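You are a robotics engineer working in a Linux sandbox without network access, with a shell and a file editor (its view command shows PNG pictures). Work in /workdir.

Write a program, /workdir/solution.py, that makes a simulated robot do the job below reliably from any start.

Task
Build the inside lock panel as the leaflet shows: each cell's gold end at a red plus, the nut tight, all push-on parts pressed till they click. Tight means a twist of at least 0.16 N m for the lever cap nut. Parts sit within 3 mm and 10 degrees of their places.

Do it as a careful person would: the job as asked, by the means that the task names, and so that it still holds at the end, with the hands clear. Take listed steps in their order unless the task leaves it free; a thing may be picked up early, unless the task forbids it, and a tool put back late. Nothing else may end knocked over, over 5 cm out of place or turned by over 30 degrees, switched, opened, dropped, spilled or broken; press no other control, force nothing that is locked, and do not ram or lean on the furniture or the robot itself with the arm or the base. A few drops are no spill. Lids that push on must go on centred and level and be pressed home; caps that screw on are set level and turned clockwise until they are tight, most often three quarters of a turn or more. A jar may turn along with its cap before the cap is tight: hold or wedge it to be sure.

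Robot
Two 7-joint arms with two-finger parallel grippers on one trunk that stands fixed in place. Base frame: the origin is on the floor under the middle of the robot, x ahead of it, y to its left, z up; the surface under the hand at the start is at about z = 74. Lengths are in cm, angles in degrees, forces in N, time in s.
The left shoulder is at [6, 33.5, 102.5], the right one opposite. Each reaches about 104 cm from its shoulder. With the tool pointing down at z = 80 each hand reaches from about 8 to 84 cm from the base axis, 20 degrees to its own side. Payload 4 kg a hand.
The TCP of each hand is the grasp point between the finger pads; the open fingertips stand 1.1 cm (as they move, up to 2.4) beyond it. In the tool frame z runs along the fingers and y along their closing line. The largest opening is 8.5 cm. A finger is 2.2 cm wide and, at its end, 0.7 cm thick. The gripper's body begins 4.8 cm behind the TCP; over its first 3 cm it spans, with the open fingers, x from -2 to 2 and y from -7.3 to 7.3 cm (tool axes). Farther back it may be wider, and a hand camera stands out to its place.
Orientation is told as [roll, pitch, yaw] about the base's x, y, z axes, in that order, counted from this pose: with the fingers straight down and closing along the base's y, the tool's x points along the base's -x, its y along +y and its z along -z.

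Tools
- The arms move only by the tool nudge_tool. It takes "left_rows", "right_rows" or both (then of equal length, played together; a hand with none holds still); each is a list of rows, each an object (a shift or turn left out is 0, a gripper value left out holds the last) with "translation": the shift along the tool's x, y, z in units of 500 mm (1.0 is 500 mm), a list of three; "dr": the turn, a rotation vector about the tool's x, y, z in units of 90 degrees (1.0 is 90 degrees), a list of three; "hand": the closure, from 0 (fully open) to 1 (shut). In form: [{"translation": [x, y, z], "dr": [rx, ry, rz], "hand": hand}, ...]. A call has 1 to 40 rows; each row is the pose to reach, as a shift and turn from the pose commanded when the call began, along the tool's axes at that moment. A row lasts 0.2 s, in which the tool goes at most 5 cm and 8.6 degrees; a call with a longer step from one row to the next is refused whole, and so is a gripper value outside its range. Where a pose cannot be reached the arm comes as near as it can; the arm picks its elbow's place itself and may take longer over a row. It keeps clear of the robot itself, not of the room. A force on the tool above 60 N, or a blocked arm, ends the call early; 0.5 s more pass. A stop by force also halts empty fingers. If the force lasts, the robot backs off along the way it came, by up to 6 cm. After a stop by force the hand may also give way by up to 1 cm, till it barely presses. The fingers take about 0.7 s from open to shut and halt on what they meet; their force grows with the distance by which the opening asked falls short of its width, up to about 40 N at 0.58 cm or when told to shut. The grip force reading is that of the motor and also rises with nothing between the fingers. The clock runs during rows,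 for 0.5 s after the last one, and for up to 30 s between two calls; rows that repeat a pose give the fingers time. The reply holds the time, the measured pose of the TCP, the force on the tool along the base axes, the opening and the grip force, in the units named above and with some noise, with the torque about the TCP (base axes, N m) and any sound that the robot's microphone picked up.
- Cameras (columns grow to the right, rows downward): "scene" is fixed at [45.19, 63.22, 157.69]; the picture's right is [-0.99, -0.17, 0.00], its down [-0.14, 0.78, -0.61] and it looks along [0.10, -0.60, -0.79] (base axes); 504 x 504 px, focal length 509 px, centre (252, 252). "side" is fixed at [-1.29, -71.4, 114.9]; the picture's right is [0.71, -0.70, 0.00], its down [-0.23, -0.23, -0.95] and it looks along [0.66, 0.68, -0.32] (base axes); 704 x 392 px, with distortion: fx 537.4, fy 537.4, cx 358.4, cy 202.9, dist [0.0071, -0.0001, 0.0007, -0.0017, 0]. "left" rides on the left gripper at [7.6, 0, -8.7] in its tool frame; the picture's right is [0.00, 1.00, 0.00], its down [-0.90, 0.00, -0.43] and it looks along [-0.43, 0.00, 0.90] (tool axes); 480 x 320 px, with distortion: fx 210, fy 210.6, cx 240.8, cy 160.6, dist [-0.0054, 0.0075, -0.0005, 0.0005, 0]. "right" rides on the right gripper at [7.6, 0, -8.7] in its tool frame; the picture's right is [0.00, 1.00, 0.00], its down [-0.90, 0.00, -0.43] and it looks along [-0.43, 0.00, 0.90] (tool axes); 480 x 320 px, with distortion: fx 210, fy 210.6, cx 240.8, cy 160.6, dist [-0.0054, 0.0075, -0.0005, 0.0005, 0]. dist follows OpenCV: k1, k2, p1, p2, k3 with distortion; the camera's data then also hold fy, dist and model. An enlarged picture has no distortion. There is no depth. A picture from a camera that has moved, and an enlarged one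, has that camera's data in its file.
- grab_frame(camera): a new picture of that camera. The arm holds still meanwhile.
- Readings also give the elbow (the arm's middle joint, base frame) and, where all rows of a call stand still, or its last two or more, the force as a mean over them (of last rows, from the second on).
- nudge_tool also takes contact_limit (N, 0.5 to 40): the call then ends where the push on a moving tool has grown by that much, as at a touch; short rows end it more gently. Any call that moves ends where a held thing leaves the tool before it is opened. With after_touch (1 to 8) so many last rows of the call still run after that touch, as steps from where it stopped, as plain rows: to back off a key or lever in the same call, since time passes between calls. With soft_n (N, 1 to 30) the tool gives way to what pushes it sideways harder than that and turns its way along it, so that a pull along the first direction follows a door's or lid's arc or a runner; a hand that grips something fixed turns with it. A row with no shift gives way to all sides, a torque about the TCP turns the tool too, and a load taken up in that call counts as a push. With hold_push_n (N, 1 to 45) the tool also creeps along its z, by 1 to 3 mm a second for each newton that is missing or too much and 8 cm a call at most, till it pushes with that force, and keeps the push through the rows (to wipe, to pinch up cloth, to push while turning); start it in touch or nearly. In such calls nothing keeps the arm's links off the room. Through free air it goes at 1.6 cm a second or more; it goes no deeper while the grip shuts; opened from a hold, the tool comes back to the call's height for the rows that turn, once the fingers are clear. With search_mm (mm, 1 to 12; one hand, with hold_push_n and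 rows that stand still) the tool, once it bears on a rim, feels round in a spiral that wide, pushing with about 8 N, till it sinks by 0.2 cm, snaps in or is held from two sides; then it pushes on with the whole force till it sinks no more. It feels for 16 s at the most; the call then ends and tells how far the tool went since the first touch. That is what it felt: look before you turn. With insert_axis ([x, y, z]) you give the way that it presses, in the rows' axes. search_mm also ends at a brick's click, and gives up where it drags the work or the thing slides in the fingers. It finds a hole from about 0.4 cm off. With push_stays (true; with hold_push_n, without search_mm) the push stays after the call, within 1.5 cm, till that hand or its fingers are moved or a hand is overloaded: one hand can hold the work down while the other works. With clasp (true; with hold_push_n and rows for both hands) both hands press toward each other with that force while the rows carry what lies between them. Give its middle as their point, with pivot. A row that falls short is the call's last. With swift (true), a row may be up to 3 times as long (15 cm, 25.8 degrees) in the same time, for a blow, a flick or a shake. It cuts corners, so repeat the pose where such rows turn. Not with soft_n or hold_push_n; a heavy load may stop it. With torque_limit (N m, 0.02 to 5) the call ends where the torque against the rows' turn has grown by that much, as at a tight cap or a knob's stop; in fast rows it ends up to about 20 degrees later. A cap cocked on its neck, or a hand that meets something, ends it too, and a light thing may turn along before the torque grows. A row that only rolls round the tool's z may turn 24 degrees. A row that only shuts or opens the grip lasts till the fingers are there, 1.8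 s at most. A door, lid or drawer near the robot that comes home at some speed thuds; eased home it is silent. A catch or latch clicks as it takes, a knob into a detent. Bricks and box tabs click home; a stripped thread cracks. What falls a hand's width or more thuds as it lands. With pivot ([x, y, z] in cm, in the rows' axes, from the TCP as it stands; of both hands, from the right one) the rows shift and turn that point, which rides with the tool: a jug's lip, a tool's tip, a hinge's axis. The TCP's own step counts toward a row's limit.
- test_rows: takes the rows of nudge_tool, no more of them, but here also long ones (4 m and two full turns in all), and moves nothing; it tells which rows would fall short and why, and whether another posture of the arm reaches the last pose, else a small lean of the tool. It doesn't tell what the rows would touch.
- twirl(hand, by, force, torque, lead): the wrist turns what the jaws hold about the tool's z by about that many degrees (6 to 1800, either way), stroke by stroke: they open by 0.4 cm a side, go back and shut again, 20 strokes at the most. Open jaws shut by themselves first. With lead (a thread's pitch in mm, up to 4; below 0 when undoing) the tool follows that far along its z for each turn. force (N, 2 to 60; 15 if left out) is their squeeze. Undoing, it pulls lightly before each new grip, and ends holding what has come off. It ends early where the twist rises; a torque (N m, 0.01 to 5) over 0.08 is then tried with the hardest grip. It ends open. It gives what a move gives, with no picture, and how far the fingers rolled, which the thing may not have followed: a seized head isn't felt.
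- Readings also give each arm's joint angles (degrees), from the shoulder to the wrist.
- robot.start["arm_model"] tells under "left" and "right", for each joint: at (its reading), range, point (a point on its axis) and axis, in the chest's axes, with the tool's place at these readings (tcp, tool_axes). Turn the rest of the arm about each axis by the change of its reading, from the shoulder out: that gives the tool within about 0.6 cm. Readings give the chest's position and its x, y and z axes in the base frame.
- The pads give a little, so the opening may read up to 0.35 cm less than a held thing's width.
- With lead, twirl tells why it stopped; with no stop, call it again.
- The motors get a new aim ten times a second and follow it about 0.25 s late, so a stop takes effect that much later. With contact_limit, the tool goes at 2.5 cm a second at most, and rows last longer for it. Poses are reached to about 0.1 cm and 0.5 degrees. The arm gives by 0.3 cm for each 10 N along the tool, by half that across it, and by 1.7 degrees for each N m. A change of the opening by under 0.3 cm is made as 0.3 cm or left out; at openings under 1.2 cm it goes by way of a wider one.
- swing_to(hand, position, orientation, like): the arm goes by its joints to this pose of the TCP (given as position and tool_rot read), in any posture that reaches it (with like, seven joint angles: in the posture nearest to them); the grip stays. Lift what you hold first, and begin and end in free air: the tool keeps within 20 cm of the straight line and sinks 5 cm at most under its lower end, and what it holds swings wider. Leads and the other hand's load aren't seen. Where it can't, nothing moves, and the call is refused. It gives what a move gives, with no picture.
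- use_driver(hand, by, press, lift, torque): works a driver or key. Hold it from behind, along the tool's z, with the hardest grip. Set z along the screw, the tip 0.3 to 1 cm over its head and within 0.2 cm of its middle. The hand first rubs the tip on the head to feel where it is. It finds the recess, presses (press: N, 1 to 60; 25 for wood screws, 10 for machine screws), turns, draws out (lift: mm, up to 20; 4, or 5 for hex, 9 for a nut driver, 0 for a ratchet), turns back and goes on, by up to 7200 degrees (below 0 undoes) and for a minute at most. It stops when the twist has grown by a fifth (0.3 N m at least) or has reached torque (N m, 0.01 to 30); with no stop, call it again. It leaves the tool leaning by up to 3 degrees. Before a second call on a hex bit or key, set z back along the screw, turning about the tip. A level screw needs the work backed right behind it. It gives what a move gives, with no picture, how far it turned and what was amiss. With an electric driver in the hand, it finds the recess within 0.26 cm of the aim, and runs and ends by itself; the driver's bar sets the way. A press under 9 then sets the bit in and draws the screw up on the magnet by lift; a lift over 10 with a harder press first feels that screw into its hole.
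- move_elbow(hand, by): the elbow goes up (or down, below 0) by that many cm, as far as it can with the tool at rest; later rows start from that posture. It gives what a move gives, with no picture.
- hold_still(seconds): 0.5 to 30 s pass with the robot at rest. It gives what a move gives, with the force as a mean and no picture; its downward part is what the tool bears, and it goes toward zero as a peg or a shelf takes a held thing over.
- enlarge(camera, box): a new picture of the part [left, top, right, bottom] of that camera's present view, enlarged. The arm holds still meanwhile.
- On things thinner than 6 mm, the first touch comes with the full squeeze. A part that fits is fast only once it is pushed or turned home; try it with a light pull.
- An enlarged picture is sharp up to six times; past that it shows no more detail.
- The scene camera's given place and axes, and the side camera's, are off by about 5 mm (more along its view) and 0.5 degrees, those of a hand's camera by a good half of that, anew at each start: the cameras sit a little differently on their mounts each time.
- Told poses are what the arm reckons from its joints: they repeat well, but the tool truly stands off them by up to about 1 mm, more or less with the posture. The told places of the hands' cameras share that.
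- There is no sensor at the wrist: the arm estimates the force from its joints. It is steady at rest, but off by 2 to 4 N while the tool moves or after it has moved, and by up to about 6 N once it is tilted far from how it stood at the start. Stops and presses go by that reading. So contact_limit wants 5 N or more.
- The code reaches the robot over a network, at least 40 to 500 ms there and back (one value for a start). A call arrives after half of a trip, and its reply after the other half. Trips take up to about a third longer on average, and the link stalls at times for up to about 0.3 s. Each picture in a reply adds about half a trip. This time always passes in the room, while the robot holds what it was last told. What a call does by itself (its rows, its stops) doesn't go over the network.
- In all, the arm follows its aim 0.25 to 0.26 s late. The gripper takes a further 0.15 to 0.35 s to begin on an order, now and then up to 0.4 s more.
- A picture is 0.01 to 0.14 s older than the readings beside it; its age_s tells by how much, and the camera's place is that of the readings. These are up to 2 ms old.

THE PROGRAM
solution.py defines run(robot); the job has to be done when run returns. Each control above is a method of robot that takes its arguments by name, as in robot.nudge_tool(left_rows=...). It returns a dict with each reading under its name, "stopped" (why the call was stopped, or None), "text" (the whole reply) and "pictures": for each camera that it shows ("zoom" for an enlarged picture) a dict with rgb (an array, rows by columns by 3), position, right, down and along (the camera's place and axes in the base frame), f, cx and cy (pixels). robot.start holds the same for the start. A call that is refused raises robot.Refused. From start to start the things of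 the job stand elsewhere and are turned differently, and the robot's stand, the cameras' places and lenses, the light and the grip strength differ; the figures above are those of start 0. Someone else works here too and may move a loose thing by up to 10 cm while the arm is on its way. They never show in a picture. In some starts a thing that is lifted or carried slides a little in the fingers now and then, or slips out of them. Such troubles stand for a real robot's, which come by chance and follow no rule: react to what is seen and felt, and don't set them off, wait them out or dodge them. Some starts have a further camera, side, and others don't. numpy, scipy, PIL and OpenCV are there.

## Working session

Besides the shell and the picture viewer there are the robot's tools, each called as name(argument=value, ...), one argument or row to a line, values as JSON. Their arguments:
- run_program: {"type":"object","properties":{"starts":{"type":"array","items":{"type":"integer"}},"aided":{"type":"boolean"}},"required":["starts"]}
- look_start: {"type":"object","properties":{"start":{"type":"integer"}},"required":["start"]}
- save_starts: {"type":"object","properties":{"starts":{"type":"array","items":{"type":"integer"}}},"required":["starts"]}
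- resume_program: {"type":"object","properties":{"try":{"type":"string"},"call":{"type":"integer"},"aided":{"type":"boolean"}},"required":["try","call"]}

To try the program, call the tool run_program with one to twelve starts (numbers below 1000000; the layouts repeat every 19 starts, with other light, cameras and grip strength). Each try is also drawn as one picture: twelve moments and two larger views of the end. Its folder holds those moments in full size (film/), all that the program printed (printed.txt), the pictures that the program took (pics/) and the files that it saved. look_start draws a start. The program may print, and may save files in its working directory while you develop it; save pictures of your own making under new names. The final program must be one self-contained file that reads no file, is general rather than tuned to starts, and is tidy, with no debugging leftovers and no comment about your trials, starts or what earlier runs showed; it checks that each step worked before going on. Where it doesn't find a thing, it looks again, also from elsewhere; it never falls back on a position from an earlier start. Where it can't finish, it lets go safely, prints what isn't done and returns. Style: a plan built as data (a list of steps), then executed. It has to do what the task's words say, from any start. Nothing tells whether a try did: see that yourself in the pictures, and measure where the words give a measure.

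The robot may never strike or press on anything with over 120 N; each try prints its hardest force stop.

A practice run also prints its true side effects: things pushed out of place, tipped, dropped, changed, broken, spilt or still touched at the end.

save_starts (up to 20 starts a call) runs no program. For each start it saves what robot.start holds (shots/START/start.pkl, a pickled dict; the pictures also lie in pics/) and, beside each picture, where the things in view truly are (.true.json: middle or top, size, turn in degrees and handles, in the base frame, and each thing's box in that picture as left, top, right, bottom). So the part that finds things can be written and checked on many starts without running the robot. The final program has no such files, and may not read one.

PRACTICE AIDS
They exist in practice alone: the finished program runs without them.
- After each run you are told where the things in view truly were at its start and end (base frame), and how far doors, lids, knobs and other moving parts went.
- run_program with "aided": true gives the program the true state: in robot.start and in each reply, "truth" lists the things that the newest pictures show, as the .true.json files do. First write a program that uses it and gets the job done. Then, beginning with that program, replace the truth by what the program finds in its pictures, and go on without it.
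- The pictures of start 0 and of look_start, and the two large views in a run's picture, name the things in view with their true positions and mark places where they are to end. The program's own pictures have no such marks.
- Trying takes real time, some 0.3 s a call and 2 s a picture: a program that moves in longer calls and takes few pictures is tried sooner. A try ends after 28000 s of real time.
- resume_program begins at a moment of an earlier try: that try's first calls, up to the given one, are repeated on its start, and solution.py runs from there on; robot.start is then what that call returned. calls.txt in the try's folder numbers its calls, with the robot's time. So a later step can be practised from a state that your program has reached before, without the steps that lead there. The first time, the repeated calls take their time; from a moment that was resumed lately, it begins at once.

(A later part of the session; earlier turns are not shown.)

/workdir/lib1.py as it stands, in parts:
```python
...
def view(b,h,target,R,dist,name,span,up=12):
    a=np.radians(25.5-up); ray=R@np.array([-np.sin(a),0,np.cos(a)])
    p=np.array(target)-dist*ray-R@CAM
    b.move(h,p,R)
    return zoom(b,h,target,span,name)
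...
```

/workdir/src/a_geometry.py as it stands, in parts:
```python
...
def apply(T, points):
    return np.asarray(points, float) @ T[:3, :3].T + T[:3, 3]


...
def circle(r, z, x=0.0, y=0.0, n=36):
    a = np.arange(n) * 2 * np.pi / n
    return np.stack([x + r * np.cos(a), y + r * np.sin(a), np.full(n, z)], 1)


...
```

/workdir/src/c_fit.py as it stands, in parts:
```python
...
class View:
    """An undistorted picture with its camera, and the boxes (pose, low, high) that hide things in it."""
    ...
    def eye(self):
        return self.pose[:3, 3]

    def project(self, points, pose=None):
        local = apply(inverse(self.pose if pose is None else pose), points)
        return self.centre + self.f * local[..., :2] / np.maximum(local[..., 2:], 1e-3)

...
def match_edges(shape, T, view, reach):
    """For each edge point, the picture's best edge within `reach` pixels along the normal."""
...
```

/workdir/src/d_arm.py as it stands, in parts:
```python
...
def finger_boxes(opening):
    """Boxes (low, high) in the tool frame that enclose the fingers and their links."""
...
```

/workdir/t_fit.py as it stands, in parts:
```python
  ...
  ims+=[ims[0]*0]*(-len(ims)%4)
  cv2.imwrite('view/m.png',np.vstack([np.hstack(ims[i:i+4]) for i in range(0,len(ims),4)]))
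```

run_program(
  starts=[0,1],
  aided=true,
)

```text
start 0: the program ran to its end; ended at 119 s after 99 calls; force stops 0; side effects: none; picture: runs/005_start0/film.png
truly, at the start (base frame, cm): large trim ring middle [56.0, -0.9, 74.4], turned 81.0 degrees; medium trim ring middle [49.5, 18.9, 74.4], turned 29.0 degrees; small trim ring middle [74.5, 3.6, 74.4], turned -90.0 degrees; paddle lever middle [72.3, 30.4, 75.2], turned 141.0 degrees; battery cell middle [53.7, -15.4, 74.7], turned -114.0 degrees; battery cell middle [45.1, -24.8, 74.7], turned 12.0 degrees; battery cell middle [45.8, -33.1, 74.7], turned -165.0 degrees; battery cell middle [61.5, -31.8, 74.7], turned 9.0 degrees; lever cap nut middle [52.3, 11.9, 74.7], turned 144.0 degrees; turn piece middle [58.3, 24.2, 75.0], turned -163.0 degrees; privacy button middle [61.2, 37.1, 74.8], turned 13.0 degrees; lamp lens middle [60.5, -23.4, 74.6], turned 117.0 degrees; radio module middle [77.2, -15.5, 74.5], turned 127.0 degrees; cell bay cover middle [68.0, -33.7, 74.6], turned 93.0 degrees; cell rest middle [52.5, -32.0, 74.5], turned -90.0 degrees; inside panel shell middle [64.0, 0.0, 78.1], turned -90.0 degrees
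truly, at the end (base frame, cm): large trim ring middle [56.0, -0.9, 74.4], turned 81.0 degrees; medium trim ring middle [49.5, 18.9, 74.4], turned 29.0 degrees; small trim ring middle [74.5, 3.6, 74.4], turned -90.0 degrees; paddle lever middle [72.3, 30.4, 75.2], turned 141.0 degrees; battery cell middle [53.7, -15.4, 74.7], turned -114.0 degrees; battery cell middle [45.1, -24.8, 74.7], turned 12.0 degrees; battery cell middle [45.8, -33.1, 74.7], turned -165.0 degrees; battery cell middle [61.5, -31.8, 74.7], turned 9.0 degrees; lever cap nut middle [52.3, 11.9, 74.7], turned 144.0 degrees; turn piece middle [58.3, 24.2, 75.0], turned -163.0 degrees; privacy button middle [61.2, 37.1, 74.8], turned 13.0 degrees; lamp lens middle [60.5, -23.4, 74.6], turned 117.0 degrees; radio module middle [77.2, -15.5, 74.5], turned 127.0 degrees; cell bay cover middle [68.0, -33.7, 74.6], turned 93.0 degrees; cell rest middle [52.5, -32.0, 74.5], turned -90.0 degrees
9] [-0.1  0.   0. ]
corr [-0.006 -0.013 -0.001] [-0.1  0.   0. ]
right [ 55.8  -1.2 103. ] err 0.09 0.1 model 6.4 90 -132 j [41.6, 41.5, 23.0, 50.2, -15.1, 90.6, -123.0] 
right [ 32. -52. 104.] err 0.08 0.5 model 18.5 72 105 j [-13.3, 2.7, 24.0, 105.4, -0.7, 72.3, 107.4] 
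left [ 36.   41.6 103. ] err 0.02 0.2 model 17.2 70 105 j [-21.3, 2.4, -5.5, 107.3, 0.5, 70.4, 105.7] 
left [ 36.   23.6 103. ] err 0.04 0.1 model 17.6 70 72 j [-2.8, 3.3, -20.9, 106.6, 1.1, 70.4, 71.5] 
left [ 36.    3.6 103. ] err 0.11 0.1 model 20.8 74 45 j [22.4, 19.1, -29.9, 89.5, 9.6, 74.1, 36.4] 
left [ 60.    3.6 103. ] err 0.02 0.4 model 4.1 95 61 j [21.3, 47.6, -23.1, 39.6, 17.3, 95.2, 54.1] 
left [ 60.   23.6 103. ] err 0.11 0.3 model 10.3 83 80 j [-3.4, 36.5, -26.7, 61.7, 15.5, 84.7, 70.1] 
left [ 60.   41.6 103. ] err 0.1 0.3 model 10.7 83 99 j [-21.9, 36.0, -25.7, 62.3, 14.7, 84.5, 89.4] 
left [ 62.   4. 101.] err 0.18 0.4 model 14.9 54 117 j [14.9, 35.9, -34.4, 74.8, 41.7, 60.5, 102.4] 
left [64.  15.6 87.3] err 0.08 0.4 model 10.9 67 73 j [5.9, 50.7, -23.1, 63.7, 18.6, 68.8, 62.1] 
left [63.   9.  85.3] err 0.08 0.5 model 9.8 68 21 j [17.8, 52.6, -11.6, 60.8, 10.2, 67.8, 16.0] 
left [56.4  8.  87.3] err 0.07 0.1 model 14.9 62 -27 j [24.8, 42.9, -2.6, 75.6, 2.0, 61.4, -27.7] 
left [63.   7.  85.3] err 0.06 0.3 model 9.3 68 -70 j [28.4, 52.5, 8.8, 59.8, -7.3, 67.9, -65.3] 
left [64.   0.4 87.3] err 0.03 0.2 model 4.9 79 -119 j [35.2, 58.4, 18.5, 44.3, -16.0, 79.0, -112.0] 
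no view 315
left [64.   0.4 94. ] err 0.06 0.1 model 3.1 89 -119 j [34.3, 56.5, 18.7, 35.6, -15.6, 89.3, -113.3] 
left [72.1  4.6 84.1] err 0.16 0.4 model 8.3 53 -114 j [30.1, 56.5, 17.2, 56.8, -18.0, 54.1, -103.5] 
left [52.3 11.9 84.7] err 0.09 0.5 model 20.9 51 -109 j [34.6, 39.0, 16.8, 90.7, -13.6, 52.0, -97.2] 
left [49.5 18.9 84.4] err 0.08 0.4 model 20.7 46 -108 j [30.2, 34.4, 18.3, 101.4, -13.8, 46.5, -94.0] 
left [58.3 24.2 85. ] err 0.06 0.5 model 18.6 55 -87 j [18.1, 41.4, 15.0, 84.9, -12.2, 55.6, -77.0] 
left [72.3 30.4 85.2] err 0.1 0.3 model 5.8 75 -83 j [7.6, 58.8, 16.0, 47.0, -14.2, 75.6, -76.3] 
left [61.2 37.1 84.8] err 0.12 0.2 model 16.8 57 -70 j [3.7, 43.7, 14.1, 80.2, -11.4, 57.4, -60.2] 
left [61.1 37.  94. ] err 0.13 0.1 model 13.9 70 -70 j [4.2, 38.0, 15.4, 72.7, -9.8, 70.4, -61.7] 
left [ 61.2  37.  103. ] err 0.11 0.0 model 10.0 84 -70 j [3.8, 34.9, 16.1, 61.3, -9.0, 84.8, -62.7] 
left [ 32.  52. 104.] err 0.03 0.2 model 18.5 72 106 j [-33.8, 2.9, 2.8, 104.7, -0.3, 72.3, 106.8]

start 1: the program ran to its end; ended at 130 s after 101 calls; force stops 0; side effects: none; picture: runs/005_start1/film.png
truly, at the start (base frame, cm): large trim ring middle [48.0, 29.3, 74.4], turned -72.0 degrees; medium trim ring middle [50.0, 39.0, 74.4], turned 8.0 degrees; small trim ring middle [68.7, -5.2, 74.4], turned -87.0 degrees; paddle lever middle [63.6, 20.1, 75.2], turned 87.0 degrees; battery cell middle [41.4, -17.8, 74.7], turned 154.0 degrees; battery cell middle [59.0, -33.1, 74.7], turned 11.0 degrees; battery cell middle [41.0, -40.8, 75.1], turned 87.0 degrees; battery cell middle [54.1, -42.5, 74.7], turned 39.0 degrees; lever cap nut middle [81.7, 26.4, 74.7], turned -125.0 degrees; turn piece middle [43.6, 13.9, 75.0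], turned -121.0 degrees; privacy button middle [49.4, -18.6, 74.8], turned -46.0 degrees; lamp lens middle [68.9, -14.4, 74.6], turned 104.0 degrees; radio module middle [71.5, 2.5, 74.5], turned -69.0 degrees; cell bay cover middle [70.0, -27.5, 74.6], turned -118.0 degrees; inside panel shell middle [59.0, -5.0, 78.1], turned -90.0 degrees; cell rest middle [46.1, -37.4, 74.5], turned -91.0 degrees
truly, at the end (base frame, cm): large trim ring middle [48.0, 29.3, 74.4], turned -72.0 degrees; medium trim ring middle [50.0, 39.0, 74.4], turned 8.0 degrees; small trim ring middle [68.7, -5.2, 74.4], turned -87.0 degrees; paddle lever middle [63.6, 20.1, 75.2], turned 87.0 degrees; battery cell middle [41.4, -17.8, 74.7], turned 154.0 degrees; battery cell middle [59.0, -33.1, 74.7], turned 11.0 degrees; battery cell middle [41.0, -40.8, 75.1], turned 87.0 degrees; battery cell middle [54.1, -42.5, 74.7], turned 39.0 degrees; lever cap nut middle [81.7, 26.4, 74.7], turned -125.0 degrees; turn piece middle [43.6, 13.9, 75.0], turned -121.0 degrees; privacy button middle [49.4, -18.6, 74.8], turned -46.0 degrees; lamp lens middle [68.9, -14.4, 74.6], turned 104.0 degrees; radio module middle [71.5, 2.5, 74.5], turned -69.0 degrees; cell bay cover middle [70.0, -27.5, 74.6], turned -118.0 degrees; cell rest middle [46.1, -37.4, 74.5], turned -91.0 degrees
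11.0, -110.3] 
right [ 32. -52. 104.] err 0.13 0.1 model 18.3 72 106 j [-40.2, 3.0, -3.8, 104.8, 0.1, 72.1, 106.4] 
left [ 36.   41.6 103. ] err 0.05 0.1 model 17.4 70 105 j [-75.1, 8.1, -65.3, 106.0, 7.7, 70.7, 97.5] 
left [ 36.   23.6 103. ] err 0.04 0.3 model 17.8 70 72 j [-44.6, 10.5, -70.7, 105.5, 10.6, 71.4, 60.6] 
left [ 36.    3.6 103. ] err 0.07 0.3 model 20.5 74 45 j [5.0, 27.2, -60.2, 88.5, 23.9, 78.4, 22.5] 
left [ 60.    3.6 103. ] err 0.17 0.4 model 4.0 95 62 j [14.8, 52.1, -49.3, 38.9, 37.1, 98.8, 46.8] 
left [ 60.   23.6 103. ] err 0.15 0.3 model 10.2 84 80 j [-13.9, 42.9, -53.7, 61.4, 33.2, 89.5, 58.8] 
left [ 60.   41.6 103. ] err 0.11 0.2 model 10.3 84 98 j [-32.9, 43.7, -55.8, 61.2, 35.0, 90.6, 76.5] 
left [ 57.  -1. 101.] err 0.18 0.2 model 15.5 55 109 j [11.1, 42.8, -60.2, 76.5, 61.1, 73.4, 84.5] 
left [59.  10.6 87.3] err 0.05 0.2 model 13.5 64 67 j [0.2, 54.0, -49.1, 71.2, 40.0, 71.7, 40.7] 
left [58.   4.  85.3] err 0.04 0.2 model 11.9 64 16 j [11.8, 54.4, -38.3, 67.2, 32.5, 68.9, -4.4] 
left [51.4  3.  87.3] err 0.08 0.3 model 16.6 59 -34 j [17.1, 44.2, -29.6, 79.8, 23.2, 61.7, -50.6] 
left [58.   2.  85.3] err 0.15 0.2 model 11.0 65 -76 j [23.2, 51.3, -16.4, 64.9, 13.9, 65.8, -84.6] 
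left [59.  -4.6 87.3] err 0.07 0.2 model 6.2 76 -125 j [32.8, 55.6, -6.6, 49.5, 5.5, 75.1, -127.7] 
no view 315
left [59.  -4.6 94. ] err 0.11 0.1 model 4.4 86 -125 j [33.2, 53.2, -6.1, 42.1, 4.8, 84.8, -127.1] 
left [69.2  3.6 84.2] err 0.1 0.2 model 10.3 50 -136 j [23.5, 52.9, -3.1, 63.3, 3.4, 48.9, -137.9] 
left [43.6 13.9 85. ] err 0.07 0.2 model 17.7 43 -147 j [26.3, 29.7, -0.9, 107.6, 0.9, 42.8, -146.6] 
left [63.6 20.1 85.2] err 0.17 0.3 model 12.7 62 -100 j [8.0, 48.3, -8.6, 69.8, 7.0, 62.3, -104.1] 
left [79.1 26.6 84.4] err 0.07 0.3 model 6.7 57 -121 j [4.2, 58.3, -1.8, 50.8, 1.9, 56.0, -120.9] 
left [48.  29.3 84.4] err 0.08 0.3 model 17.2 42 -114 j [0.8, 30.4, -5.6, 108.1, 4.2, 41.5, -117.0] 
left [50.  39.  84.4] err 0.13 0.4 model 19.7 45 -120 j [-8.6, 32.7, -0.8, 103.1, 0.4, 44.4, -120.1] 
no look {'name': 'trim ring carton', 'centre': [97.0, 45.0, 79.0], 'size': [20.0, 14.0, 10.0], 'yaw': -93.0, 'tilt': 0, 'foot_top_z': [74.0, 84.0]}
left [50.1 39.  94. ] err 0.08 0.1 model 23.1 60 -120 j [-7.9, 24.4, 0.2, 95.8, -0.2, 60.0, -119.5] 
left [ 50.1  39.  103. ] err 0.11 0.1 model 18.8 75 -120 j [-7.2, 19.8, 1.0, 85.3, -0.5, 75.2, -119.4] 
left [ 32.  52. 104.] err 0.04 0.3 model 18.6 72 105 j [-47.5, 3.3, -12.0, 104.5, 0.9, 72.1, 105.1]
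```

```bash
cd /workdir; ls runs; cut -c1-200 runs/*5_start0/printed.txt | head -90
```

```text
002_start0
003_start0
004_start0
005_start0
005_start1
left [ 43.6  14.5 109.2] err 0.0 0.1 model 17.0 84 153 j [4.2, 17.2, -30.5, 80.2, 8.7, 84.9, 145.6] 
right [ 43.9 -13.6 109.1] err 0.01 0.0 model 16.5 85 152 j [2.8, 18.9, -34.8, 78.9, 10.7, 85.5, 143.0] 
left [ 32.  52. 104.] err 0.09 0.2 model 18.4 72 106 j [-32.5, 3.0, 4.5, 104.8, -0.5, 72.2, 107.0] 
right [ 36.  -47.6 103. ] err 0.08 0.2 model 18.6 70 115 j [-31.1, 5.1, -5.4, 104.3, 0.6, 70.5, 115.4] 
right [ 36.  -27.6 103. ] err 0.07 0.2 model 16.9 70 78 j [-10.8, 1.9, -21.6, 107.9, 0.9, 70.4, 78.9] 
right [ 36.   -7.6 103. ] err 0.12 0.4 model 22.8 73 50 j [14.4, 15.7, -33.0, 93.8, 8.5, 73.1, 41.5] 
right [ 60.   -7.6 103. ] err 0.17 0.4 model 6.1 90 65 j [14.6, 44.3, -27.4, 47.2, 18.5, 91.6, 55.5] 
right [ 60.  -27.6 103. ] err 0.16 0.2 model 10.8 83 84 j [-8.2, 35.8, -28.0, 62.9, 16.2, 84.6, 73.3] 
right [ 60.  -47.6 103. ] err 0.02 0.3 model 9.3 85 105 j [-27.2, 38.5, -26.3, 57.9, 16.2, 87.0, 95.1] 
right [ 64.  -16.6  87.3] err 0.06 0.2 model 11.1 67 74 j [4.7, 50.8, -24.5, 64.1, 20.3, 69.0, 61.8] 
right [ 63.  -10.   85.3] err 0.07 0.1 model 10.4 66 23 j [15.9, 51.9, -13.3, 62.6, 11.5, 66.6, 16.2] 
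right [56.4 -9.  87.3] err 0.14 0.2 model 15.4 61 -26 j [23.8, 42.3, -2.7, 76.8, 2.0, 60.8, -26.9] 
right [63.  -8.  85.3] err 0.06 0.2 model 9.5 68 -69 j [27.2, 52.3, 8.6, 60.4, -7.5, 68.0, -64.0] 
right [64.  -1.4 87.3] err 0.07 0.2 model 5.4 78 -119 j [34.9, 57.6, 18.7, 46.1, -15.9, 78.2, -111.2] 
no view 315
right [64.  -1.4 94. ] err 0.13 0.1 model 3.5 88 -119 j [34.0, 55.6, 19.0, 37.6, -15.4, 88.4, -112.4] 
right [ 68.  -33.7  84.6] err 0.1 0.4 model 10.1 66 -87 j [6.8, 52.8, 17.1, 61.9, -14.8, 67.5, -77.4] 
right [ 45.8 -33.1  84.7] err 0.08 0.4 model 14.7 39 -106 j [15.6, 28.3, 21.7, 113.3, -15.5, 40.7, -89.7] 
right [ 47.6 -26.3  84.7] err 0.1 0.3 model 17.1 42 -115 j [24.4, 30.8, 21.8, 108.7, -15.8, 43.2, -99.0] 
right [ 61.5 -31.8  84.7] err 0.09 0.4 model 16.3 58 -113 j [13.5, 45.3, 22.8, 79.2, -18.7, 59.6, -98.1] 
right [ 64.  -25.3  84.7] err 0.1 0.2 model 13.5 61 -119 j [19.2, 48.5, 23.0, 72.2, -19.3, 62.9, -105.3] 
right [ 45.1 -24.8  84.7] err 0.05 0.2 model 15.1 40 -121 j [28.9, 28.8, 23.6, 112.8, -16.8, 41.5, -103.1] 
right [ 47.3 -18.1  84.7] err 0.06 0.4 model 19.2 45 -128 j [35.7, 32.9, 23.5, 104.8, -17.4, 46.2, -111.1] 
right [ 60.5 -23.4  84.6] err 0.14 0.2 model 16.7 57 -133 j [23.8, 45.3, 25.5, 80.5, -21.1, 59.1, -117.1] 
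right [ 74.7 -16.1  84.2] err 0.04 0.3 model 9.5 51 -127 j [23.2, 55.2, 22.2, 60.7, -23.6, 53.1, -113.3] 
right [ 53.7 -15.4  84.7] err 0.05 0.5 model 21.1 51 -135 j [35.6, 39.9, 24.9, 91.1, -19.4, 52.9, -118.3] 
right [56.5 -9.  84.7] err 0.14 0.3 model 15.7 58 -140 j [38.8, 46.0, 24.8, 78.5, -20.2, 60.0, -124.7] 
right [56.  -0.9 84.4] err 0.08 0.2 model 12.4 62 -132 j [42.9, 49.7, 21.1, 69.7, -17.9, 63.8, -119.6] 
right [56.  -0.9 94. ] err 0.14 0.2 model 9.8 76 -132 j [42.8, 44.3, 22.4, 61.8, -16.0, 76.7, -121.4] 
corr [0.009 0.015 0.089] [-0.1  0.   0. ]
corr [ 0.017  0.004 -0.021] [-0.1  0.   0. ]
corr [ 0.02   0.023 -0.021] [ 0.4 -0.1  0. ]
corr [-0.013  0.008  0.019] [-0.1  0.   0. ]
corr [-0.006 -0.013 -0.001] [-0.1  0.   0. ]
right [ 55.8  -1.2 103. ] err 0.09 0.1 model 6.4 90 -132 j [41.6, 41.5, 23.0, 50.2, -15.1, 90.6, -123.0] 
right [ 32. -52. 104.] err 0.08 0.5 model 18.5 72 105 j [-13.3, 2.7, 24.0, 105.4, -0.7, 72.3, 107.4] 
left [ 36.   41.6 103. ] err 0.02 0.2 model 17.2 70 105 j [-21.3, 2.4, -5.5, 107.3, 0.5, 70.4, 105.7] 
left [ 36.   23.6 103. ] err 0.04 0.1 model 17.6 70 72 j [-2.8, 3.3, -20.9, 106.6, 1.1, 70.4, 71.5] 
left [ 36.    3.6 103. ] err 0.11 0.1 model 20.8 74 45 j [22.4, 19.1, -29.9, 89.5, 9.6, 74.1, 36.4] 
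left [ 60.    3.6 103. ] err 0.02 0.4 model 4.1 95 61 j [21.3, 47.6, -23.1, 39.6, 17.3, 95.2, 54.1] 
left [ 60.   23.6 103. ] err 0.11 0.3 model 10.3 83 80 j [-3.4, 36.5, -26.7, 61.7, 15.5, 84.7, 70.1] 
left [ 60.   41.6 103. ] err 0.1 0.3 model 10.7 83 99 j [-21.9, 36.0, -25.7, 62.3, 14.7, 84.5, 89.4] 
left [ 62.   4. 101.] err 0.18 0.4 model 14.9 54 117 j [14.9, 35.9, -34.4, 74.8, 41.7, 60.5, 102.4] 
left [64.  15.6 87.3] err 0.08 0.4 model 10.9 67 73 j [5.9, 50.7, -23.1, 63.7, 18.6, 68.8, 62.1] 
left [63.   9.  85.3] err 0.08 0.5 model 9.8 68 21 j [17.8, 52.6, -11.6, 60.8, 10.2, 67.8, 16.0] 
left [56.4  8.  87.3] err 0.07 0.1 model 14.9 62 -27 j [24.8, 42.9, -2.6, 75.6, 2.0, 61.4, -27.7] 
left [63.   7.  85.3] err 0.06 0.3 model 9.3 68 -70 j [28.4, 52.5, 8.8, 59.8, -7.3, 67.9, -65.3] 
left [64.   0.4 87.3] err 0.03 0.2 model 4.9 79 -119 j [35.2, 58.4, 18.5, 44.3, -16.0, 79.0, -112.0] 
no view 315
left [64.   0.4 94. ] err 0.06 0.1 model 3.1 89 -119 j [34.3, 56.5, 18.7, 35.6, -15.6, 89.3, -113.3] 
left [72.1  4.6 84.1] err 0.16 0.4 model 8.3 53 -114 j [30.1, 56.5, 17.2, 56.8, -18.0, 54.1, -103.5] 
left [52.3 11.9 84.7] err 0.09 0.5 model 20.9 51 -109 j [34.6, 39.0, 16.8, 90.7, -13.6, 52.0, -97.2] 
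left [49.5 18.9 84.4] err 0.08 0.4 model 20.7 46 -108 j [30.2, 34.4, 18.3, 101.4, -13.8, 46.5, -94.0] 
left [58.3 24.2 85. ] err 0.06 0.5 model 18.6 55 -87 j [18.1, 41.4, 15.0, 84.9, -12.2, 55.6, -77.0] 
left [72.3 30.4 85.2] err 0.1 0.3 model 5.8 75 -83 j [7.6, 58.8, 16.0, 47.0, -14.2, 75.6, -76.3] 
left [61.2 37.1 84.8] err 0.12 0.2 model 16.8 57 -70 j [3.7, 43.7, 14.1, 80.2, -11.4, 57.4, -60.2] 
left [61.1 37.  94. ] err 0.13 0.1 model 13.9 70 -70 j [4.2, 38.0, 15.4, 72.7, -9.8, 70.4, -61.7] 
left [ 61.2  37.  103. ] err 0.11 0.0 model 10.0 84 -70 j [3.8, 34.9, 16.1, 61.3, -9.0, 84.8, -62.7] 
left [ 32.  52. 104.] err 0.03 0.2 model 18.5 72 106 j [-33.8, 2.9, 2.8, 104.7, -0.3, 72.3, 106.8] 
```

```bash
cd /workdir; cat > dev.py <<'E'
import pickle,glob,os,time,sys
for _f in sorted(glob.glob('/workdir/src/[a-z]_*.py')): exec(compile(open(_f).read(),_f,'exec'))
def mkview(d,mount=np.eye(4)):
    t=d['told']; pic=dict(position=t[:3,3],right=t[:3,0],down=t[:3,1],along=t[:3,2],f=d['f'],cx=d['centre'][0]+.5,cy=d['centre'][1]+.5,rgb=d['rgb'])
    v=View(pic,mount,[(d['tool'],*b) for b in finger_boxes(d['opening'])]); v.d=d; return v
def load(p): return pickle.load(open(p,'rb'))
def grid(ims,cols,out='view/m.png',sc=1.0):
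    h=max(m.shape[0] for m in ims); w=max(m.shape[1] for m in ims); rows=(len(ims)+cols-1)//cols
    W=np.zeros((rows*h,cols*w,3),np.uint8)
    for i,m in enumerate(ims): W[(i//cols)*h:(i//cols)*h+m.shape[0],(i%cols)*w:(i%cols)*w+m.shape[1]]=m if m.ndim==3 else m[...,None]
    cv2.imwrite(out,cv2.resize(W,None,fx=sc,fy=sc,interpolation=cv2.INTER_AREA) if sc!=1 else W)
def bgr(v): return np.ascontiguousarray(v.rgb.astype(np.uint8)[:,:,::-1])
def label(im,t): cv2.putText(im,str(t),(3,14),0,0.5,(0,255,255),1,cv2.LINE_AA); return im
def draw(view,shape,T,im=None):
    im=bgr(view) if im is None else im
    p,f,n,w,o=match_edges(shape,T,view,3.0); uv=view.project(apply(T,p))
    for q,ww,oo in zip(uv,w,o): cv2.circle(im,tuple(np.round(q*8).astype(int)),7,(0,255,0) if ww>.2 and abs(oo)<1.5 else (0,0,255),-1,cv2.LINE_AA,3)
    return im
E
python3 -c "
from dev import *
D=load('runs/005_start1/data.pkl')
grid([label(bgr(mkview(d)),d['tag']+' '+d['arm']) for d in D['views'] if d['tag'] in('survey','calib','leaflet')],4,sc=0.9)
"
```

```text
(no output)
```

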